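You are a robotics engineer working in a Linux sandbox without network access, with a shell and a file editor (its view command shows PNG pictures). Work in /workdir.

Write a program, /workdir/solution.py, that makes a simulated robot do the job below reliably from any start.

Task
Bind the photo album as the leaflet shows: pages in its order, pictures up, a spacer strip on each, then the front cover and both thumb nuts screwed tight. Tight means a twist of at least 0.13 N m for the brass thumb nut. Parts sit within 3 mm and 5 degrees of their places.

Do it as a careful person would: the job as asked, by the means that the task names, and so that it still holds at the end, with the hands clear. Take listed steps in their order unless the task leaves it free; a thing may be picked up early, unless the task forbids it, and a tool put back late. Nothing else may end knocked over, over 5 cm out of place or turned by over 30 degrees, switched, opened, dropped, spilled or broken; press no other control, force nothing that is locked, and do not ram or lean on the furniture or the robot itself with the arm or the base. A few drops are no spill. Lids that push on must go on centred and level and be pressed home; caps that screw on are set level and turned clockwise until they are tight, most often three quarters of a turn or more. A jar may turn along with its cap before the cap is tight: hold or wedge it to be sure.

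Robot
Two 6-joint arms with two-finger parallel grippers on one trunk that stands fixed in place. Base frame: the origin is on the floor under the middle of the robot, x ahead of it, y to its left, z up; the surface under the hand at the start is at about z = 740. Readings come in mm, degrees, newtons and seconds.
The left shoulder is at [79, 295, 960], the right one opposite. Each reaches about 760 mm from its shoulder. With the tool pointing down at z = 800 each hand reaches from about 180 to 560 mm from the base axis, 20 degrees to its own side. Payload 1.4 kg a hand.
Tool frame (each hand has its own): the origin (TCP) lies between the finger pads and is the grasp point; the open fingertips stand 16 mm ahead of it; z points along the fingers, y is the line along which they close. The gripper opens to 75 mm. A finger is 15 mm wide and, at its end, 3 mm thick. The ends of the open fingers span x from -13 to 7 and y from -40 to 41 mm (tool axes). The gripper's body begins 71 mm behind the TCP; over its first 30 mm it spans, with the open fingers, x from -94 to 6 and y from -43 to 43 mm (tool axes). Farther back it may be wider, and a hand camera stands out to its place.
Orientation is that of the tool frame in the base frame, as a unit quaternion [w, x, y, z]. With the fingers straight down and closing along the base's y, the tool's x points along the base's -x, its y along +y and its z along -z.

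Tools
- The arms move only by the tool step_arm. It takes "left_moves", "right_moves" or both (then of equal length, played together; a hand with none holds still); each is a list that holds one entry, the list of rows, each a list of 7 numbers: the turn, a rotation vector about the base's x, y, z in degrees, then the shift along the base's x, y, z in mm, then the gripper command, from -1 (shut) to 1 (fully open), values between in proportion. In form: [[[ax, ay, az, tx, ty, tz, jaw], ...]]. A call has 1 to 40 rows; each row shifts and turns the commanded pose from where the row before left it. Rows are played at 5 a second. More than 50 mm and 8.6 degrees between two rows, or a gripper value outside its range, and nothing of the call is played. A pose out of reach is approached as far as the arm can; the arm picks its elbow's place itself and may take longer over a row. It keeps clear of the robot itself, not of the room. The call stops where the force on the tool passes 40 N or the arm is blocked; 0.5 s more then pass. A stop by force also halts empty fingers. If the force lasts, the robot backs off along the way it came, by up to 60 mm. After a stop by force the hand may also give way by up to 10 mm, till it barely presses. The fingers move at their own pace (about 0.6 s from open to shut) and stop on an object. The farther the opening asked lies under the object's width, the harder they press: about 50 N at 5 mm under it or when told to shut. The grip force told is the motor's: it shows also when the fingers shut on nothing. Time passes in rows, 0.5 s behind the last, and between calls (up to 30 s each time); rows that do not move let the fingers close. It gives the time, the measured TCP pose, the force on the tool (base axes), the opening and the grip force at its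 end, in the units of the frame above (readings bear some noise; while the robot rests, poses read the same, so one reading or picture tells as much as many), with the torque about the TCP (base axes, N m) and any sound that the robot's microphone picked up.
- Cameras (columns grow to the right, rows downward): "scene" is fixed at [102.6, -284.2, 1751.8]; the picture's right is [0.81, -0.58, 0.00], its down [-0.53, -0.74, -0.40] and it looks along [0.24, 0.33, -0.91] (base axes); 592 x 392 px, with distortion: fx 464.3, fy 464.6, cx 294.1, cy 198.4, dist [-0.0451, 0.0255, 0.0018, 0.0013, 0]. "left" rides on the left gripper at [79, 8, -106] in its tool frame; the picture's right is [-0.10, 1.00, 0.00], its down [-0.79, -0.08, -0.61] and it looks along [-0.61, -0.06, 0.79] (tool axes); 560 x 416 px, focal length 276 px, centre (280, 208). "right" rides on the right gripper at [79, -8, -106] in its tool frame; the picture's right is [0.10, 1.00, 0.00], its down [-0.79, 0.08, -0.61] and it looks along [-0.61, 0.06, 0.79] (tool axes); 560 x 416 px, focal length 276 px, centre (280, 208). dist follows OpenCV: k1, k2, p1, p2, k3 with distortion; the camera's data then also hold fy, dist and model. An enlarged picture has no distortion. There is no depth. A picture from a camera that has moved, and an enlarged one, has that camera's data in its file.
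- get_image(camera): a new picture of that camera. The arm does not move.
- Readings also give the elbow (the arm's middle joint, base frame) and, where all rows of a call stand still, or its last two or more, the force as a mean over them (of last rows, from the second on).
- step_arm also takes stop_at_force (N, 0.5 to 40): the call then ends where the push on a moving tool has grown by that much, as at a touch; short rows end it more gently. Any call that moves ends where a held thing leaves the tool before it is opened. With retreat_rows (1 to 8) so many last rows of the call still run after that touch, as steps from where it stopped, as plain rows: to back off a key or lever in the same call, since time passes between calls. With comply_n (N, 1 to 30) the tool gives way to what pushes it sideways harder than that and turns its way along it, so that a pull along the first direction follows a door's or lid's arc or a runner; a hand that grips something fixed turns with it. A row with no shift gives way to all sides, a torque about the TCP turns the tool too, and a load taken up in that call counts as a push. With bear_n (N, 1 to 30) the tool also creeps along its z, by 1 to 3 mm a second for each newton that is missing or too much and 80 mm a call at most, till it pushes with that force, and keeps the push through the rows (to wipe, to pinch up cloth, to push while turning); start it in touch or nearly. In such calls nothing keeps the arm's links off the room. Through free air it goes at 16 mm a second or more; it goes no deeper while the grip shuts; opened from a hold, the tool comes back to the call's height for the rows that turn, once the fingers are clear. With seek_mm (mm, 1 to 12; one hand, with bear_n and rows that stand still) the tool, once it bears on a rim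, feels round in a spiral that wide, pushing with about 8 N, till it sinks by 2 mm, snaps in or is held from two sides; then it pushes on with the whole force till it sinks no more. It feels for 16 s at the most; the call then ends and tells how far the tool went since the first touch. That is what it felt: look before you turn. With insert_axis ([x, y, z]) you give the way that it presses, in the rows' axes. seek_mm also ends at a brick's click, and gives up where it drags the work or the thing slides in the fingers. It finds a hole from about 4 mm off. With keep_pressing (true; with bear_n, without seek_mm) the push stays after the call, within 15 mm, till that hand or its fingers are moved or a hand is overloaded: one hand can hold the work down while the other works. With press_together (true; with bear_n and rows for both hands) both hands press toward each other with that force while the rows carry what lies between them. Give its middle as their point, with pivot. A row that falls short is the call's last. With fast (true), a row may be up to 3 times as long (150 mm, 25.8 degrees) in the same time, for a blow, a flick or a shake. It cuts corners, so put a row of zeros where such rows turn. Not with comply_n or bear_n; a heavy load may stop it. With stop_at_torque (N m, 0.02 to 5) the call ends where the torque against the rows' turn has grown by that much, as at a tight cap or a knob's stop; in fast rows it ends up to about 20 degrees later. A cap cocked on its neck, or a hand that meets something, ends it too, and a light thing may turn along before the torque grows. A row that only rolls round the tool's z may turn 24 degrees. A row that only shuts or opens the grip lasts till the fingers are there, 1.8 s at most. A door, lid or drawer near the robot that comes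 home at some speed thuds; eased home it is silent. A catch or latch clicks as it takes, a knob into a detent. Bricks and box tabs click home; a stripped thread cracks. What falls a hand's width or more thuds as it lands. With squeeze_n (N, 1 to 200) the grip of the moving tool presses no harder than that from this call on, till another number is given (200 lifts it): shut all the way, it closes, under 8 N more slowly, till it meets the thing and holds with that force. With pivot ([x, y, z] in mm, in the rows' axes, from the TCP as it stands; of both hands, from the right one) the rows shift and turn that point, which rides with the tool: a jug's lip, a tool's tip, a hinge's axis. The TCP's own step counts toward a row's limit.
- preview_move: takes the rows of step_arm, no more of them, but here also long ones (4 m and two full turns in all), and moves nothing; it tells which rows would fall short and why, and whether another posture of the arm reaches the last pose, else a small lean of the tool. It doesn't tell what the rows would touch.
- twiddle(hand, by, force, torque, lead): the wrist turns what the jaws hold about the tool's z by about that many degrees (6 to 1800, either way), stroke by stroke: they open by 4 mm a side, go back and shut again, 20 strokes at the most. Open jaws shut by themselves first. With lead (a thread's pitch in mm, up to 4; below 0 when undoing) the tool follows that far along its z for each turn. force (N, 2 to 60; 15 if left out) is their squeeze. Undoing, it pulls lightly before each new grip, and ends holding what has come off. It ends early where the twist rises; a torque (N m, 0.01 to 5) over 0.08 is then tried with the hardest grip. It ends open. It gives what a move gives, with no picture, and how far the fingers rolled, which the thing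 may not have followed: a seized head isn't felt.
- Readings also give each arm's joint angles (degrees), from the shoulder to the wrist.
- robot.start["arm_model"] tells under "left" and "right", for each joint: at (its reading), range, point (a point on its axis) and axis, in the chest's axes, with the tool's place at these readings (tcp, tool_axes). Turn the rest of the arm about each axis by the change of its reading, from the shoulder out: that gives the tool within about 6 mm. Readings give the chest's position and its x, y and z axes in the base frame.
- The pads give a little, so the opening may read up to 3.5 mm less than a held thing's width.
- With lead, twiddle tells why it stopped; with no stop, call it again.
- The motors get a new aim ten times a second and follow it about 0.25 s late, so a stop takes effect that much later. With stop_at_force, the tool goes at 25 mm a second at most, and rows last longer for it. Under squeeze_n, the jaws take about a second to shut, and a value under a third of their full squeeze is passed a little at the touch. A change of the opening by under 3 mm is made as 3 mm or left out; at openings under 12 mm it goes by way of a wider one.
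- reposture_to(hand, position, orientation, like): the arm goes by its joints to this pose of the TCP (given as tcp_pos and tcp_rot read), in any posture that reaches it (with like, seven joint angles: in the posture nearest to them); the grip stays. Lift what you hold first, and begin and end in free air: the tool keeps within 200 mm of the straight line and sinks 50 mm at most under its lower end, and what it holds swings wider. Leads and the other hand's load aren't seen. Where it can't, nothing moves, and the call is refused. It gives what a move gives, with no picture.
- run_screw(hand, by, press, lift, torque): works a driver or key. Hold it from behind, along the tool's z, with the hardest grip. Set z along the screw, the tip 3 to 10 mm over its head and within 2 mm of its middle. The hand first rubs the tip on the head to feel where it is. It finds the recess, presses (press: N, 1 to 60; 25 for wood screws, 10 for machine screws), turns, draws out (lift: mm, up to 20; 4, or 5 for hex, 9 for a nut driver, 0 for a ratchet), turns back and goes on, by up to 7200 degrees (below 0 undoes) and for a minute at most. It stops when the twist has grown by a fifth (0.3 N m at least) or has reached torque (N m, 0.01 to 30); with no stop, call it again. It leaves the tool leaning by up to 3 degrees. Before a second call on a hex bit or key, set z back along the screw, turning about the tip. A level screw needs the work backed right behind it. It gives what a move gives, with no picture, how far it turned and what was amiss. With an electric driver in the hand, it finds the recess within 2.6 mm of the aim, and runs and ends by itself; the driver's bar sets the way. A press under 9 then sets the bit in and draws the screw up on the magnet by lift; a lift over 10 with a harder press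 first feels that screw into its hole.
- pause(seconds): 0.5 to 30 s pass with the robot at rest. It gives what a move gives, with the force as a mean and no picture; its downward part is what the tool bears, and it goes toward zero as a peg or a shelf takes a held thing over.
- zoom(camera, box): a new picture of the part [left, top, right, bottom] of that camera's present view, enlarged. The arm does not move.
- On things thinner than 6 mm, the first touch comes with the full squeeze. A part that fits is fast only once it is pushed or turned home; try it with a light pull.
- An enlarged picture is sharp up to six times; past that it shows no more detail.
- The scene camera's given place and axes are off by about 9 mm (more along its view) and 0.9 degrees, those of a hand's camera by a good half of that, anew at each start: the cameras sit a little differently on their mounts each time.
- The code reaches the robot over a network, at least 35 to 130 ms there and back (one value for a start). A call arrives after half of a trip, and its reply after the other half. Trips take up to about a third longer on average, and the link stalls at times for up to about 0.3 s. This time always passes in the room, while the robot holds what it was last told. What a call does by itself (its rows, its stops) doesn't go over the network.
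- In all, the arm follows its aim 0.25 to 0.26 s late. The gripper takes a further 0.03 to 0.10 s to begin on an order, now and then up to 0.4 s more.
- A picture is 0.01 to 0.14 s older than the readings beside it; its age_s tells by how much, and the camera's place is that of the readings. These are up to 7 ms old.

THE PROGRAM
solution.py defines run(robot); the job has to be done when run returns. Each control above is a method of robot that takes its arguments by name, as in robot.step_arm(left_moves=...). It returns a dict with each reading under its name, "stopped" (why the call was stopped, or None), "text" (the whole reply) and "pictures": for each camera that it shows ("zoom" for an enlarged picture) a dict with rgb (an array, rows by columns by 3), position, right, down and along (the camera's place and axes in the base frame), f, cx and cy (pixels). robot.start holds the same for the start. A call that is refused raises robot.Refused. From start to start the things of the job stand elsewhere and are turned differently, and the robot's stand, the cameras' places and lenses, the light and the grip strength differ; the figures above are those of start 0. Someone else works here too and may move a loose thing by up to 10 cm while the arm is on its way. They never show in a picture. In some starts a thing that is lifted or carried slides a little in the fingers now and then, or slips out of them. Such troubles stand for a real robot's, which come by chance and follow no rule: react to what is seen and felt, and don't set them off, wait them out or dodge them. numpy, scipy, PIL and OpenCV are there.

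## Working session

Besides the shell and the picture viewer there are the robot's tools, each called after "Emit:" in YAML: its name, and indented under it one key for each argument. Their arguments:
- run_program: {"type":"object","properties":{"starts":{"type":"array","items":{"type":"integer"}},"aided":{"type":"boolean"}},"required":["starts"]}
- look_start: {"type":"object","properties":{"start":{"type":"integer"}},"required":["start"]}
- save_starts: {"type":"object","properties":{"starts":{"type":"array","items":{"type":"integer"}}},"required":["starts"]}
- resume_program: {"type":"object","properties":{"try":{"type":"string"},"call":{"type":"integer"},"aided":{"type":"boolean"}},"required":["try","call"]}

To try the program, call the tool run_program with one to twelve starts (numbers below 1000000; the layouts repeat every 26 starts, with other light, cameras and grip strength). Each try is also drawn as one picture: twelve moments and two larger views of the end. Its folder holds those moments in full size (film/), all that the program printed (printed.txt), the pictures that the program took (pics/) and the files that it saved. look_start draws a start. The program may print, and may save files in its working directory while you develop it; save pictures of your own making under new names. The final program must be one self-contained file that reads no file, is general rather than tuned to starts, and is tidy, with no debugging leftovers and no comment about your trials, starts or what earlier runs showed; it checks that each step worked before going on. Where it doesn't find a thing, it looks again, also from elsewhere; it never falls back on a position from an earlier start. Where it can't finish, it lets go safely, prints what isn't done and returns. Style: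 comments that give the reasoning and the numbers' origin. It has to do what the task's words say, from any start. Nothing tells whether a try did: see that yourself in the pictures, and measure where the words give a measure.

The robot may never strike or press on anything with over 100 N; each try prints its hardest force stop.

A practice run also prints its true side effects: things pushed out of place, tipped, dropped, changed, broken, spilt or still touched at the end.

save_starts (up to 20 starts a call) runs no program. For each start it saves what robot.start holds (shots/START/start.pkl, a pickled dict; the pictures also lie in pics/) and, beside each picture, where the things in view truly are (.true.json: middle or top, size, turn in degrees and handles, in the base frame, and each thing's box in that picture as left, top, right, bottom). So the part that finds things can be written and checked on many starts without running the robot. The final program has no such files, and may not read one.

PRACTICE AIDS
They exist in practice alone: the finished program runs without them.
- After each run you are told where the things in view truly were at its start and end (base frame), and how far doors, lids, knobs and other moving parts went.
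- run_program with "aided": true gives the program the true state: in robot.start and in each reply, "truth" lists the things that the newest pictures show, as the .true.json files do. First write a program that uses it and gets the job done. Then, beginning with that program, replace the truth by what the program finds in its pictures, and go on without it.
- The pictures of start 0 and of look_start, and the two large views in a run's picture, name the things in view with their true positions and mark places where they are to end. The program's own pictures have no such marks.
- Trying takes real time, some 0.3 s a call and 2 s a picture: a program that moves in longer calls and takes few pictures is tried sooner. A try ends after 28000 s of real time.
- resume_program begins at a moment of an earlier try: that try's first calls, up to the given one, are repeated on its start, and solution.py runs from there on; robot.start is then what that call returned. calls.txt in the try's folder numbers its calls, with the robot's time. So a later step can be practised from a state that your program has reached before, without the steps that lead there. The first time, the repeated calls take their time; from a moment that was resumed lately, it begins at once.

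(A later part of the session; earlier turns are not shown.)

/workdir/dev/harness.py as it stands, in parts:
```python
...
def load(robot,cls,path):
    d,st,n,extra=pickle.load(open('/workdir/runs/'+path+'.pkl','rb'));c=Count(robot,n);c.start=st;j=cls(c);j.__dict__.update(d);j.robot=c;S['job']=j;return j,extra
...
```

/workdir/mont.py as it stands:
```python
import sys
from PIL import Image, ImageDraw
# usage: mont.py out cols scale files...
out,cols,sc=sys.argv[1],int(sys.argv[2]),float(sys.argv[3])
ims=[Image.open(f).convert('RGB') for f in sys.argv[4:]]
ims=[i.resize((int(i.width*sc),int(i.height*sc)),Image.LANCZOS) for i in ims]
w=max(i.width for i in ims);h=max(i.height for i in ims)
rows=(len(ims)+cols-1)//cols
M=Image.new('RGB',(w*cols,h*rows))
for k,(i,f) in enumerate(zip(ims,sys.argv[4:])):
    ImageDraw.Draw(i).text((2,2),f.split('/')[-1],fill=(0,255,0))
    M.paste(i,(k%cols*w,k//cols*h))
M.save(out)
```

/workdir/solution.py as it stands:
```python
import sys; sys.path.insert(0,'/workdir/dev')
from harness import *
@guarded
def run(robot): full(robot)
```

```bash
cd /workdir; for r in $(ls runs | tail -4); do echo "#### $r"; dev/L $r | grep -v -e '^ seen' -e '^watch' -e '^stroke' -e '^opening' -e ' File' -e '~~' -e '^slope' -e 'seated 0.*\.[89].\?$' | tail -32; done
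```

```text
#### 029_start27
Traceback (most recent call last):
lib.Trouble: the board with the back cover is not to be seen
#### 029_start34
['pink', 'yellow', 'green', 'orange', 'purple']
== 0 the pink page 51
== 1 its spacer strip 79
== 2 the yellow page 113
== 3 its spacer strip 137
== 4 the green page 159
== 5 its spacer strip 179
== 6 the orange page 204
== 7 its spacer strip 222
spacer strip seated 0 [.35 .22 .11 -.12 .09 -.27] .77
== 8 the purple page 244
== 9 its spacer strip 265
== 10 the front cover 293
== 11 the farther thumb nut 312
 grip miss [-.17 .43 2.7]
 grip miss [.18 .17 .83]
tight [. . .13 .36 .25] .0876224882427745
nut gap [32.93 .2 .53] .9493670886075949
A thumb nut is down on the cover and took a twist of .25 N m.
== 12 the nearer thumb nut 466
Looking again, as the thumb nut is no longer where it was.
 grip miss [.44 -.42 1.46]
 grip miss [.32 -.35 .24]
tight [. . -. .01 .04 .22 -.05 -. .03 .05 .01 .1 .14 .13 .25 .31] .08006569331649384
nut gap [-33.02 .25 .6] .9487179487179487
A thumb nut is down on the cover and took a twist of .25 N m.
DONE
#### 029_start45
Traceback (most recent call last):
lib.Trouble: the board with the back cover is not to be seen
#### 029_start47
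['pink', 'yellow', 'green', 'orange', 'purple']
== 0 the pink page 45
== 1 its spacer strip 67
== 2 the yellow page 95
== 3 its spacer strip 115
== 4 the green page 146
== 5 its spacer strip 168
spacer strip seated 0 [.09 -.17 -.36 -.13 .48 -1.09] .69
spacer strip seated 6 [.28 .02 -.27 -2.29 1.35 -.26] .9
== 6 the orange page 193
== 7 its spacer strip 212
spacer strip seated 0 [-.08 -.28 -.28 .01 -.02 .08] .13
spacer strip seated 6 [.31 .13 10.96 -1.45 .32 -.09] .91
spacer strip seated 0 [.06 .86 -1.07 -.08 -.07 -.22] .35
spacer strip seated 6 [.78 .26 11.93 .95 -.54 .14] .95
spacer strip seated 0 [.07 .87 -1.05 -.07 -.04 -.12] .53
spacer strip seated 6 [.82 .29 11.96 .9 -.46 .15] .96
spacer strip seated 0 [.05 .88 -1.04 -.07 -.03 -.08] .57
spacer strip seated 6 [.82 .24 12.01 .91 -.39 .17] .96
Traceback (most recent call last):
lib.Trouble: the spacer strip does not lie in its place on the posts
```

```bash
cd /workdir; for r in 029_start34 029_start47 029_start45 029_start27 026_start0; do echo $r; ls -l --time-style=+%H:%M:%S runs/$r/*.pkl runs/$r/log.txt runs/$r/film.png runs/$r/solution.py| awk '{n=$7;sub(/.*\//,"",n);printf "%s %s; ",n,$6}'; echo; done; ls -l --time-style=+%H:%M:%S runs/029_start34/pics | awk 'NR%40==2{print $6,$7}'; awk '{c[$4]++}END{for(k in c)print k,c[k]}' runs/029_start34/calls.txt; nproc; uptime; ps aux --sort=-%cpu | head -5
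```

```text
029_start34
0.pkl 10:43:32; 1.pkl 10:45:22; 10.pkl 11:03:46; 11.pkl 11:06:26; 12.pkl 12:09:15; 13.pkl 12:37:08; 2.pkl 10:47:14; 3.pkl 10:49:23; 4.pkl 10:50:38; 5.pkl 10:53:13; 6.pkl 10:54:55; 7.pkl 10:57:50; 8.pkl 10:59:05; 9.pkl 11:02:04; film.png 00:00:00; log.txt 12:37:12; rec.pkl 12:37:12; solution.py 10:42:02; 
029_start47
0.pkl 10:43:20; 1.pkl 10:44:49; 2.pkl 10:46:15; 3.pkl 10:48:10; 4.pkl 10:49:44; 5.pkl 10:52:26; 6.pkl 10:53:48; 7.pkl 10:56:06; film.png 00:00:00; log.txt 11:00:33; rec.pkl 11:00:33; solution.py 10:42:02; 
029_start45
film.png 00:00:00; log.txt 10:42:12; rec.pkl 10:42:12; solution.py 10:42:02; 
029_start27
film.png 00:00:00; log.txt 10:42:13; rec.pkl 10:42:13; solution.py 10:42:02; 
026_start0
1.pkl 09:38:37; 10.pkl 09:54:22; 11.pkl 09:56:47; 12.pkl 10:13:30; 2.pkl 09:39:43; 3.pkl 09:41:25; 4.pkl 09:42:31; 5.pkl 09:45:14; 6.pkl 09:46:29; 7.pkl 09:49:28; 8.pkl 09:50:49; 9.pkl 09:53:08; film.png 00:00:00; log.txt 10:18:21; rec.pkl 10:18:21; solution.py 09:36:34; 
00:00:00 000_left.json
00:00:00 047_right.json
00:00:00 111_right.json
00:00:00 152_zoom.json
00:00:00 201_zoom.json
00:00:00 250_left.json
00:00:00 297_zoom.json
00:00:00 337_zoom.json
00:00:00 381_zoom.json
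00:00:00 551_zoom.json
00:00:00 685_left.json
get_image 44
zoom 156
step_arm 427
2
 12:39:46 up  7:19,  0 users,  load average: 0.01, 0.01, 0.00
USER       PID %CPU %MEM    VSZ   RSS TTY      STAT START   TIME COMMAND
root         1  0.2  0.3  65436 13280 ?        S<Ll 05:20   0:58 /process_api --firecracker-init --addr 0.0.0.0:2024 --max-ws-buffer-size 32768 --block-local-connections --log-vsock-port 5002 --control-vsock-port 5001 --listen-vsock-port 2024 --tcp-readiness-only --auth-required
root      4863  0.2  0.0      0     0 ?        I    12:10   0:03 [kdamond.0]
root      4844  0.0  0.0      0     0 ?        I    10:48   0:00 [kworker/1:0-cgroup_pidlist_destroy]
```

```bash
cd /workdir; cat runs/029_start45/fits.txt runs/029_start27/fits.txt; ls runs/029_start45/pics runs/029_start27/o; python mont.py v/a.png 3 0.85 runs/029_start45/pics/*zoom.png runs/029_start27/pics/*zoom.png
```

```text
runs/029_start45/pics:
000_left.json
000_left.png
000_right.json
000_right.png
000_scene.json
000_scene.png
001_zoom.json
001_zoom.png
005_zoom.json
005_zoom.png
008_zoom.json
008_zoom.pngcat: runs/029_start45/fits.txt: No such file or directory
cat: runs/029_start27/fits.txt: No such file or directory
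ls: cannot access 'runs/029_start27/o': No such file or directory
```

View /workdir/v/a.png

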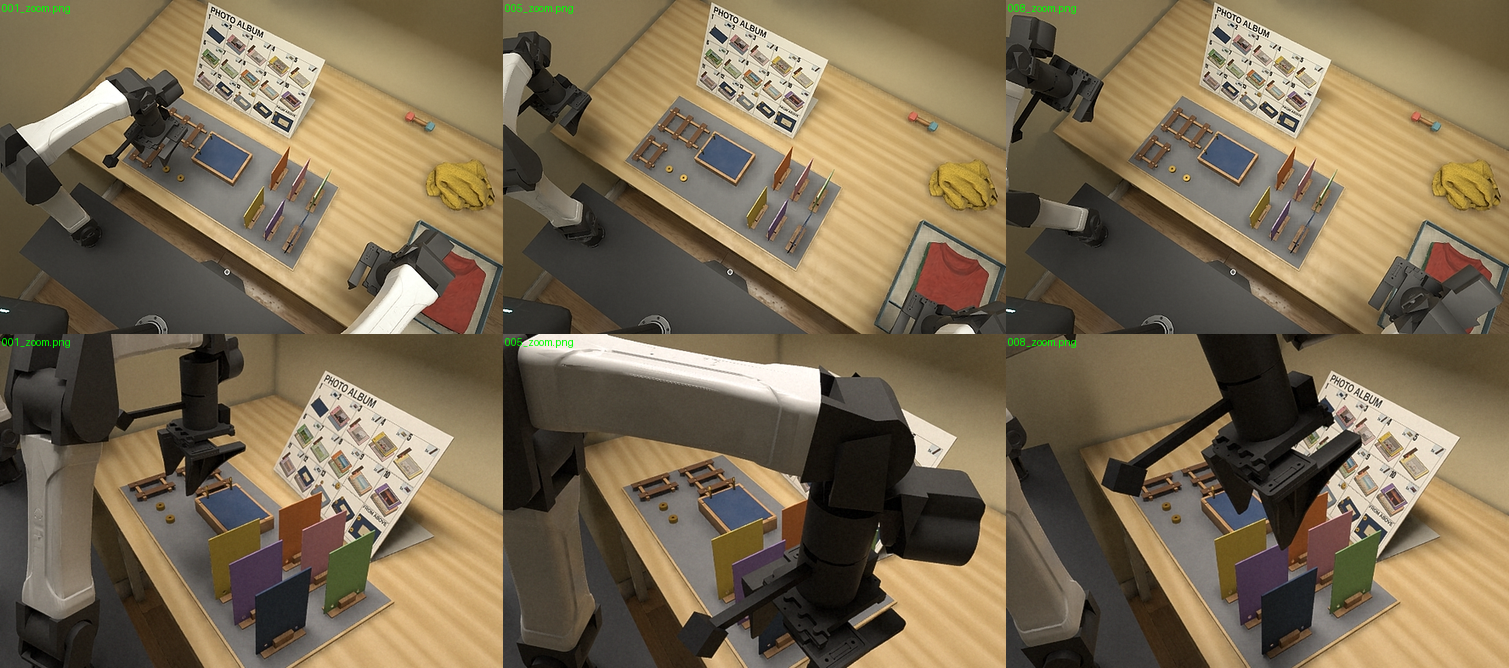

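Emit:
save_starts:
  starts: [26,27,28,29,30,31,32,33,35,36,37,38,39,40,41,42,43,44,45,46]

```text
shots/26: start.pkl, pics/000_scene.true.json, pics/000_right.true.json, pics/000_left.true.json
shots/27: start.pkl, pics/000_scene.true.json, pics/000_right.true.json, pics/000_left.true.json
shots/28: start.pkl, pics/000_scene.true.json, pics/000_right.true.json, pics/000_left.true.json
shots/29: start.pkl, pics/000_scene.true.json, pics/000_right.true.json, pics/000_left.true.json
shots/30: start.pkl, pics/000_scene.true.json, pics/000_right.true.json, pics/000_left.true.json
shots/31: start.pkl, pics/000_scene.true.json, pics/000_right.true.json, pics/000_left.true.json
shots/32: start.pkl, pics/000_scene.true.json, pics/000_right.true.json, pics/000_left.true.json
shots/33: start.pkl, pics/000_scene.true.json, pics/000_right.true.json, pics/000_left.true.json
shots/35: start.pkl, pics/000_scene.true.json, pics/000_right.true.json, pics/000_left.true.json
shots/36: start.pkl, pics/000_scene.true.json, pics/000_right.true.json, pics/000_left.true.json
shots/37: start.pkl, pics/000_scene.true.json, pics/000_right.true.json, pics/000_left.true.json
shots/38: start.pkl, pics/000_scene.true.json, pics/000_right.true.json, pics/000_left.true.json
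shots/39: start.pkl, pics/000_scene.true.json, pics/000_right.true.json, pics/000_left.true.json
shots/40: start.pkl, pics/000_scene.true.json, pics/000_right.true.json, pics/000_left.true.json
shots/41: start.pkl, pics/000_scene.true.json, pics/000_right.true.json, pics/000_left.true.json
shots/42: start.pkl, pics/000_scene.true.json, pics/000_right.true.json, pics/000_left.true.json
shots/43: start.pkl, pics/000_scene.true.json, pics/000_right.true.json, pics/000_left.true.json
shots/44: start.pkl, pics/000_scene.true.json, pics/000_right.true.json, pics/000_left.true.json
shots/45: start.pkl, pics/000_scene.true.json, pics/000_right.true.json, pics/000_left.true.json
shots/46: start.pkl, pics/000_scene.true.json, pics/000_right.true.json, pics/000_left.true.json
```

Emit:
save_starts:
  starts: [48,49,50,51,52,53,54,55,56,57,58,59,60,61,62,63,64,65,66,67]

```text
shots/48: start.pkl, pics/000_scene.true.json, pics/000_right.true.json, pics/000_left.true.json
shots/49: start.pkl, pics/000_scene.true.json, pics/000_right.true.json, pics/000_left.true.json
shots/50: start.pkl, pics/000_scene.true.json, pics/000_right.true.json, pics/000_left.true.json
shots/51: start.pkl, pics/000_scene.true.json, pics/000_right.true.json, pics/000_left.true.json
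shots/52: start.pkl, pics/000_scene.true.json, pics/000_right.true.json, pics/000_left.true.json
shots/53: start.pkl, pics/000_scene.true.json, pics/000_right.true.json, pics/000_left.true.json
shots/54: start.pkl, pics/000_scene.true.json, pics/000_right.true.json, pics/000_left.true.json
shots/55: start.pkl, pics/000_scene.true.json, pics/000_right.true.json, pics/000_left.true.json
shots/56: start.pkl, pics/000_scene.true.json, pics/000_right.true.json, pics/000_left.true.json
shots/57: start.pkl, pics/000_scene.true.json, pics/000_right.true.json, pics/000_left.true.json
shots/58: start.pkl, pics/000_scene.true.json, pics/000_right.true.json, pics/000_left.true.json
shots/59: start.pkl, pics/000_scene.true.json, pics/000_right.true.json, pics/000_left.true.json
shots/60: start.pkl, pics/000_scene.true.json, pics/000_right.true.json, pics/000_left.true.json
shots/61: start.pkl, pics/000_scene.true.json, pics/000_right.true.json, pics/000_left.true.json
shots/62: start.pkl, pics/000_scene.true.json, pics/000_right.true.json, pics/000_left.true.json
shots/63: start.pkl, pics/000_scene.true.json, pics/000_right.true.json, pics/000_left.true.json
shots/64: start.pkl, pics/000_scene.true.json, pics/000_right.true.json, pics/000_left.true.json
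shots/65: start.pkl, pics/000_scene.true.json, pics/000_right.true.json, pics/000_left.true.json
shots/66: start.pkl, pics/000_scene.true.json, pics/000_right.true.json, pics/000_left.true.json
shots/67: start.pkl, pics/000_scene.true.json, pics/000_right.true.json, pics/000_left.true.json
```

```bash
cd /workdir; python - <<'E'
import pickle,numpy as np,os
np.set_printoptions(precision=2,suppress=True)
for s in sorted(map(int,os.listdir('shots'))):
    st=pickle.load(open(f'shots/{s}/start.pkl','rb'));p=st['pictures']['scene']
    print(s,np.array(p['position']).round().astype(int),round(p['f']),end=' | ' if s%3!=2 else '\n')
E
python mont.py v/a.png 7 0.38 $(for s in $(seq 26 67); do ls shots/$s/pics/000_scene.png 2>/dev/null; done)
```

```text
0 [ 103 -284 1752] 464 | 1 [ 249  -83 1800] 456 | 2 [ 291 -314 1816] 470
3 [ 149  548 1635] 361 | 4 [ 244   -4 1794] 454 | 5 [ 349  420 1644] 372
6 [ 246 -600 1589] 501 | 7 [ 206  482 1704] 425 | 8 [ 340 -763 1519] 467
9 [  26   -8 1478] 289 | 10 [ 283 -257 1832] 480 | 11 [ 122   81 1831] 424
12 [ 339 -636 1590] 495 | 13 [  -2 -650 1388] 501 | 14 [  55 -411 1690] 501
15 [ 152 -278 1748] 460 | 16 [ 160  517 1616] 365 | 17 [ 213  -32 1848] 430
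18 [ 263 -384 1736] 435 | 19 [ 224 -189 1809] 310 | 20 [ 105 -466 1677] 501
21 [ 272 -588 1596] 501 | 22 [  79 -446 1640] 374 | 23 [ 168  -58 1800] 496
24 [  96 -467 1671] 501 | 25 [  14 -360 1688] 501 | 26 [ 108 -247 1763] 462
27 [ 121 -660 1361] 486 | 28 [  -22 -1181  2047] 501 | 29 [  25 -433 1697] 455
30 [ 250 -272 1771] 440 | 31 [ 284 -264 1788] 443 | 32 [ 338 -600 1611] 495
33 [ 195 -592 1630] 382 | 35 [ 151  520 1687] 462
36 [ 266 -208 1841] 495 | 37 [ 101 -243 1787] 480 | 38 [ 190 -243 1765] 456
39 [ 282  421 1665] 375 | 40 [-299 -689 1748] 501 | 41 [ 240 -158 1798] 456
42 [  89 -176 1770] 501 | 43 [-568 -886 1964] 501 | 44 [ 119 -534 1620] 400
45 [ 146 -171 1794] 406 | 46 [ 254  483 1614] 367 | 48 [ 190   62 1852] 436 | 49 [  81 -712 1924] 501 | 50 [  27 -470 1641] 501
51 [ 286  258 1862] 368 | 52 [-237 -745 1772] 501 | 53 [ 156 -666 1372] 480
54 [ 273  166 1862] 398 | 55 [ -798 -1222  2330] 501 | 56 [ 265 -202 1838] 468
57 [ 293  -43 1871] 311 | 58 [ 302 -650 1596] 501 | 59 [ 162 -246 1750] 495
60 [ 368 -828 1430] 470 | 61 [ 114  257 1796] 459 | 62 [ 376 -631 1591] 498
63 [ 229  -96 1773] 464 | 64 [ 165 -192 1816] 483 | 65 [ 236  456 1629] 376
66 [-337 -692 1710] 501 | 67 [ 194 -315 1747] 451 | 
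```

View /workdir/v/a.png

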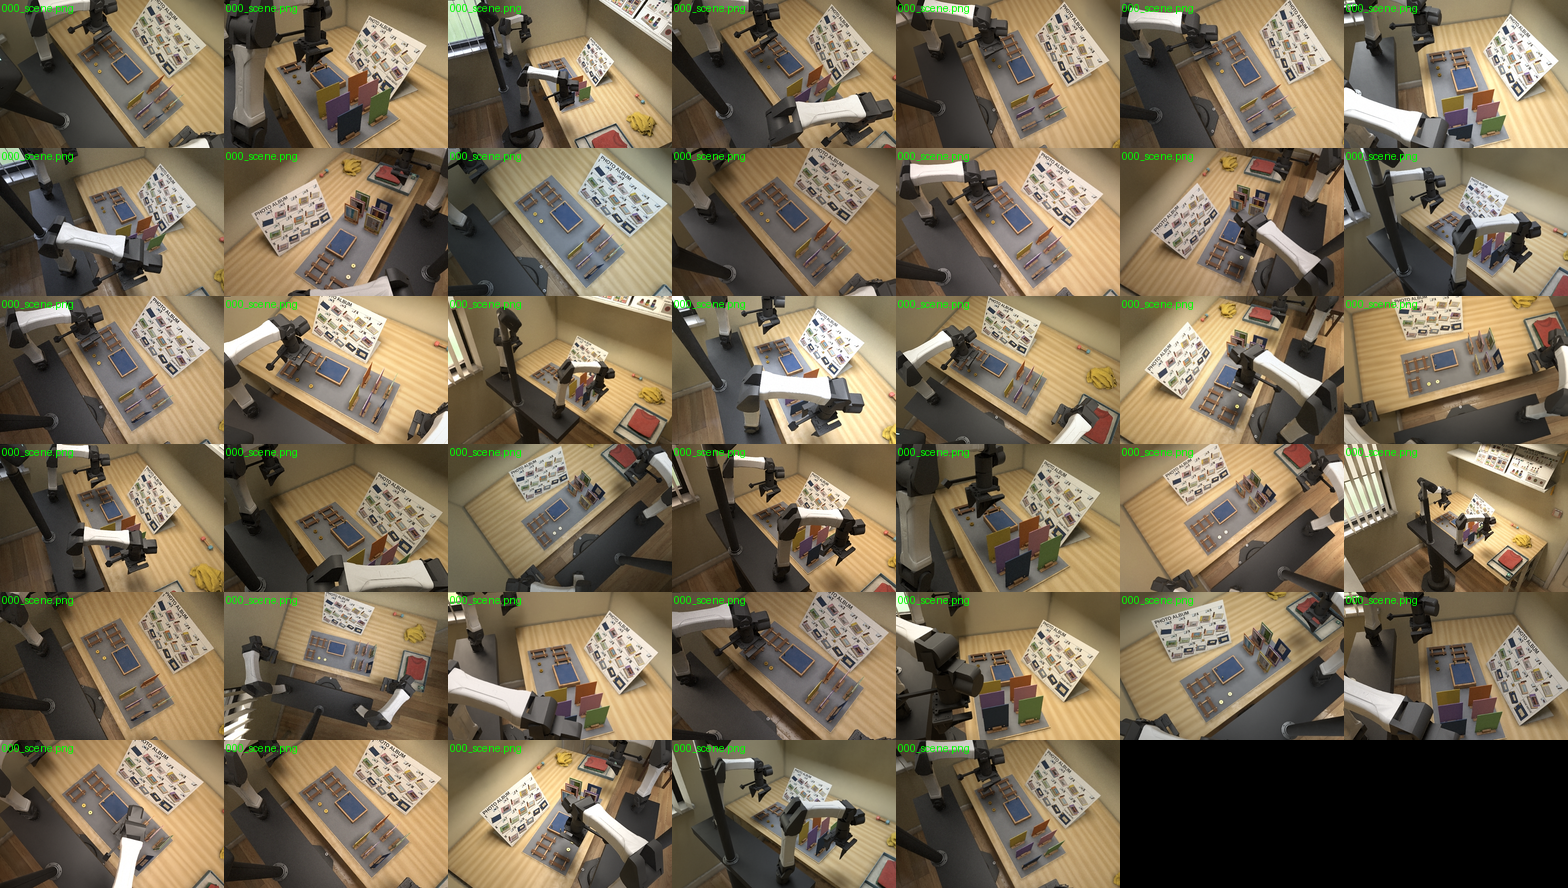

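```bash
cd /workdir; dev/L 029_start47 | sed -n '/== 7/,/Traceback/p'; ls runs/029_start47/o | awk -F_ '$1>=228' | tr '\n' ' '; sed -n '226,250p' runs/029_start47/calls.txt | tr '\n' ';'
```

```text
== 7 its spacer strip 212
opening spacer strip 19.5
watch [.77 .69 .77] [-.34 63.29 785.] .01
 seen [.79 .87 .73 .79] 2 seen [.89 .81 .67 .74] 1.0 miss [-.22 .46 -.93 -1.04 -.1 -.29]
 seen [.95 .81 .65 .75] 1.0 down [-.62 .26 -3.25 -.62 -.17 -3.47] [.27 -.17] [.4 . .4]
spacer strip seated 0 [-.08 -.28 -.28 .01 -.02 .08] .13
spacer strip seated 6 [.31 .13 10.96 -1.45 .32 -.09] .91
watch [.92 .85 .72] [.2 63.29 785.] .06
spacer strip seated 0 [.06 .86 -1.07 -.08 -.07 -.22] .35
spacer strip seated 6 [.78 .26 11.93 .95 -.54 .14] .95
watch [.92 .86 .77] [.48 63.34 785.] -.06
spacer strip seated 0 [.07 .87 -1.05 -.07 -.04 -.12] .53
spacer strip seated 6 [.82 .29 11.96 .9 -.46 .15] .96
watch [.92 .83 .84] [.61 63.36 785.] -.14
spacer strip seated 0 [.05 .88 -1.04 -.07 -.03 -.08] .57
spacer strip seated 6 [.82 .24 12.01 .91 -.39 .17] .96
watch [.92 .82 .81] [.63 63.34 785.] -.17
Traceback (most recent call last):
0228_124a.jpg 0228_125a.jpg 0228_125b.jpg 0231_126a.jpg 0231_127a.jpg 0231_127b.jpg 0234_128a.jpg 0234_129a.jpg 0236_130a.jpg 0240_131a.jpg 0241_132a.jpg 0241_132b.jpg 0242_133a.jpg 0242_134a.jpg 0244_135a.jpg 0248_136a.jpg 0249_137a.jpg 0249_137b.jpg 0250_138a.jpg 0250_139a.jpg 0252_140a.jpg 0256_141a.jpg 0257_142a.jpg 0257_142b.jpg 0258_143a.jpg 0258_144a.jpg 0260_145a.jpg 0264_146a.jpg 0265_147a.jpg 0265_147b.jpg 226 486.1 s step_arm;227 486.2 s zoom;228 486.3 s zoom;229 489.2 s step_arm;230 489.4 s zoom;231 489.5 s zoom;232 491.2 s step_arm;233 494.1 s step_arm;234 494.2 s zoom;235 498.4 s step_arm;236 498.5 s get_image;237 512.4 s step_arm;238 517.6 s step_arm;239 519.2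 s step_arm;240 519.3 s get_image;241 519.8 s zoom;242 520.2 s zoom;243 529.5 s step_arm;244 529.6 s get_image;245 543.3 s step_arm;246 548.5 s step_arm;247 550.1 s step_arm;248 550.3 s get_image;249 550.6 s zoom;250 551.0 s zoom;
```

```bash
cd /workdir; o=runs/029_start47/o; python mont.py v/a.png 3 0.62 $o/0231_127a.jpg $o/0234_129a.jpg $o/0236_130a.jpg $o/0242_134a.jpg runs/029_start47/film/10*.png runs/029_start47/film/11*.png
```

```text
(no output)
```

View /workdir/v/a.png

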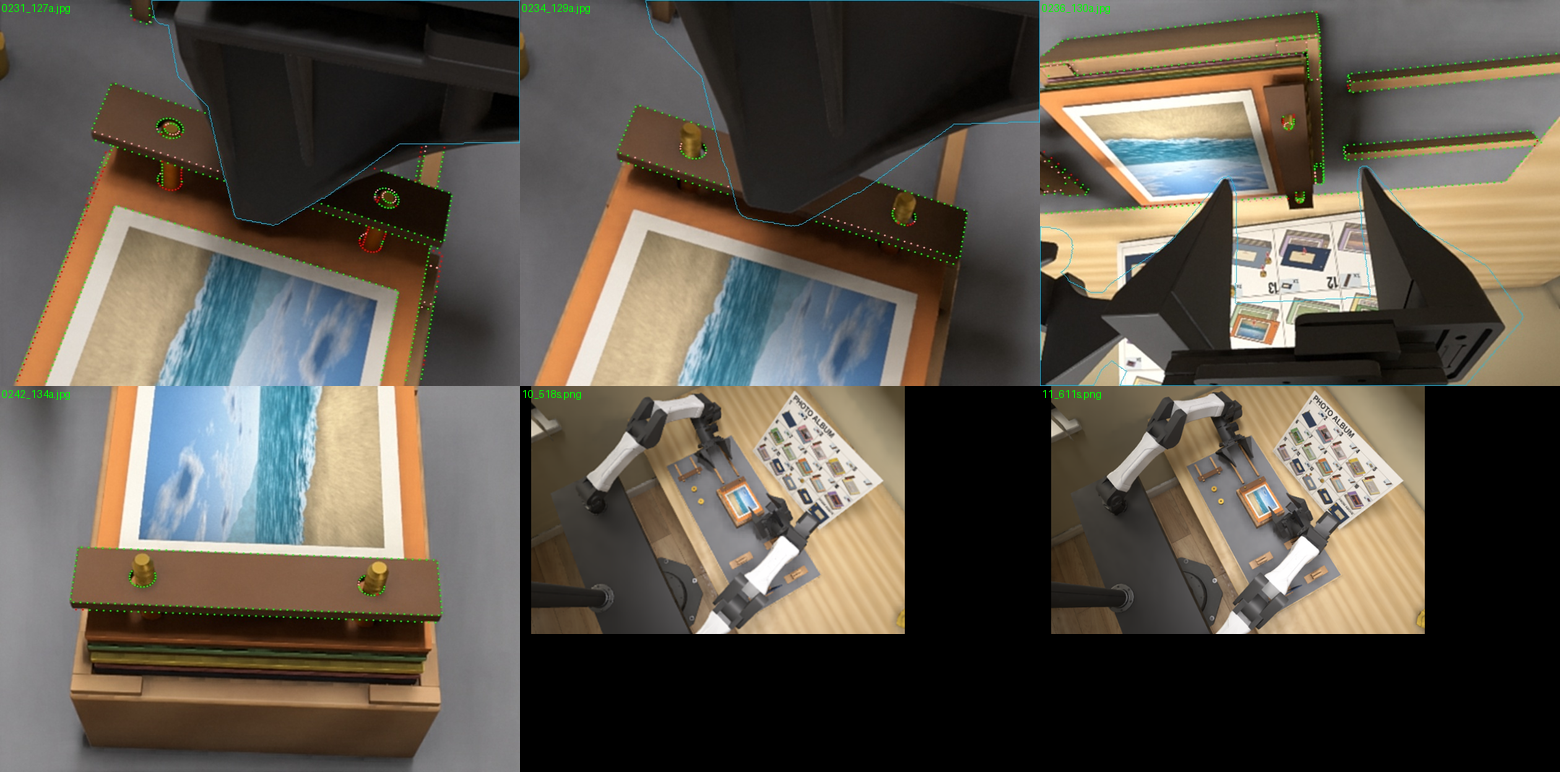

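```bash
cd /workdir; dev/L 029_start34 | sed -n '/== 11/,$p' | cut -c1-110; sed -n '340,352p' runs/029_start34/calls.txt | tr '\n' ';'
```

```text
== 11 the farther thumb nut 312
 grip miss [-.17 .43 2.7]
 grip miss [.18 .17 .83]
opening thumb nut 20.7
watch [.87 .81 .94] [.34 63.56 785.] -.0
 seen [.9 .84 .83 .97] 2 seen [.83 .86 .88 .93] 1.0 miss [.41 .23 1.81 .04 -.38 .04]
 seen [.91 .82 .9 .91] 1.0 down [-.08 .06 -4.96] [.01] [1.7 -.8 2.6]
stroke -4.7 [.04 .1 .11] [-4.4 .7 -.1] 20.6
stroke -5.0 [.1 .08 .14] [-6.8 2.9 .] 20.6
stroke -5.2 [.08 .08 .14] [-4.4 1.9 .] 20.6
stroke -5.5 [.06 .08 .11] [-3.2 1. -.6] 20.7
stroke -5.8 [.02 .06 .07] [-3.8 -.1 .1] 20.6
stroke -6.1 [.07 .08 .14] [-6.7 2.1 .1] 20.7
stroke -6.3 [.1 .12 .13] [-4.8 .5 .] 20.6
stroke -6.6 [.05 .05 .1] [-3.2 1.2 .2] 20.6
stroke -6.9 [.08 .08 .09] [-3.4 1.2 .1] 20.6
stroke -7.2 [.07 .11 .12] [-1.4 .5 .] 20.6
stroke -7.5 [.05 .09 .12] [-4.6 1.3 .3] 20.6
stroke -7.7 [.08 .1 .16] [-5.3 .8 -1.] 20.6
stroke -8.0 [.06 .08 .15] [-4. 1.6 -.1] 20.6
stroke -8.3 [.07 .05 .14] [-3.8 .9 .4] 20.6
stroke -8.6 [.09 .07 .05] [1.8 -1.1 -.1] 20.6
stroke -8.8 [.08 .08 .15] [-6.3 1.9 .6] 20.6
stroke -9.1 [.03 .1 .07] [-5.2 1.3 .7] 20.4
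stroke -9.4 [.08 .1 .15] [-7. 2.2 .] 20.4
stroke -9.7 [.1 .06 .09] [-3.5 .9 .8] 20.4
stroke -10.0 [.07 .1 .15] [-4.4 2.2 .] 20.4
stroke -10.2 [.05 .09 .16] [-7.2 2.2 .2] 20.4
stroke -10.5 [.17 .11 .16] [-5.9 1.9 .1] 20.6
stroke -10.8 [.12 .16 .25] [-5.4 1.4 -.1] 20.6
tight [. . .13 .36 .25] .0876224882427745
watch [.88 .88 .9] [.56 64.04 785.] -.28
nut gap [32.93 .2 .53] .9493670886075949
A thumb nut is down on the cover and took a twist of .25 N m.
== 12 the nearer thumb nut 466
Looking again, as the thumb nut is no longer where it was.
 grip miss [.44 -.42 1.46]
 grip miss [.32 -.35 .24]
opening thumb nut 21.1
watch [.89 .76 .88] [.68 63.79 785.] -.22
 seen [.91 .7 .8 .69] 2 seen [.9 .77 .73 .85] 1.0 miss [.43 -.12 .62 .13 -.36 -.07]
 seen [.9 .78 .78 .91] 1.0 down [1.05 -1.3 -.8] [-.59] [1. -.5 3.2]
 seen [.82 .75 .74 .9] 1.0 down [1.84 -1.9 -1.1] [-.71] [1.3 -.6 5.6]
 seen [.24 .73 .79 .72] 1.0 seen [.7 .77 .81 .81] 3.0 down [.54 -1.61 -1.69] [-1.12] [2.2 -.7 4.]
 seen [.79 .76 .79 .81] 1.0 down [1.17 -1.84 -2.22] [-1.] [2.6 -1.2 4.6]
 seen [.66 .56 .64 .59] 1.0 miss [-6.85 -4.54 -1.61 2.05 15.64 1.02]
 seen [.9 .63 .96 .91] 1.0 miss [3.99 5.75 2.51 -1.06 1.73 -.76]
 seen [.91 .65 .92 .98] 1.0 miss [.97 -.44 1.84 -.29 -.03 -.07]
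 seen [.91 .65 .94 .97] 1.0 miss [.14 .25 .2 -.08 -.01 -.11]
 seen [.9 .64 .96 .96] 1.0 down [-.09 -.06 -4.96] [-.1] [.1 -.1 1.]
stroke -4.8 [.04 .08 .09] [-5.9 1.8 -.3] 20.7
stroke -5.2 [.07 .02 -.01] [3.7 -.7 1.8] 20.7
stroke -5.6 [.04 .08 .1] [-6.8 2. -.2] 20.7
stroke -6.0 [.08 .09 .07] [-4.2 1.9 -.3] 20.7
stroke -6.4 [.08 .11 .09] [-5.5 2.8 -.9] 20.6
stroke -6.8 [.15 .13 .13] [-3. 2.1 .4] 20.9
stroke -7.2 [.05 .03 .07] [-4.3 1.4 -1.2] 20.7
stroke -7.6 [.09 .11 .08] [-.4 -1.4 .2] 20.7
stroke -8.0 [.07 .14 .13] [-3.5 1.3 -.3] 20.7
stroke -8.4 [.05 .07 .08] [-3.5 2. .] 20.7
stroke -8.8 [.06 .1 .15] [-5.7 2.2 .] 20.7
stroke -9.2 [.08 .08 .08] [2.3 -2. 1.2] 20.7
stroke -9.6 [.16 .1 .15] [-3.4 .7 -.2] 20.7
stroke -10.0 [.04 .16 .11] [-7.3 3.2 .] 20.6
stroke -10.4 [.08 .13 .4] [-6.6 2.8 -.4] 20.6
tight [. . -. .01 .04 .22 -.05 -. .03 .05 .01 .1 .14 .13 .25 .31] .08006569331649384
watch [.88 .88 .95] [.34 64.15 785.] -.75
nut gap [-33.02 .25 .6] .9487179487179487
A thumb nut is down on the cover and took a twist of .25 N m.
DONE
340 740.9 s get_image;341 745.2 s step_arm;342 751.8 s step_arm;343 754.6 s step_arm;344 757.3 s step_arm;345 760.1 s step_arm;346 769.8 s step_arm;347 770.8 s step_arm;348 773.5 s step_arm;349 776.2 s step_arm;350 779.1 s step_arm;351 789.2 s step_arm;352 790.2 s step_arm;
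```

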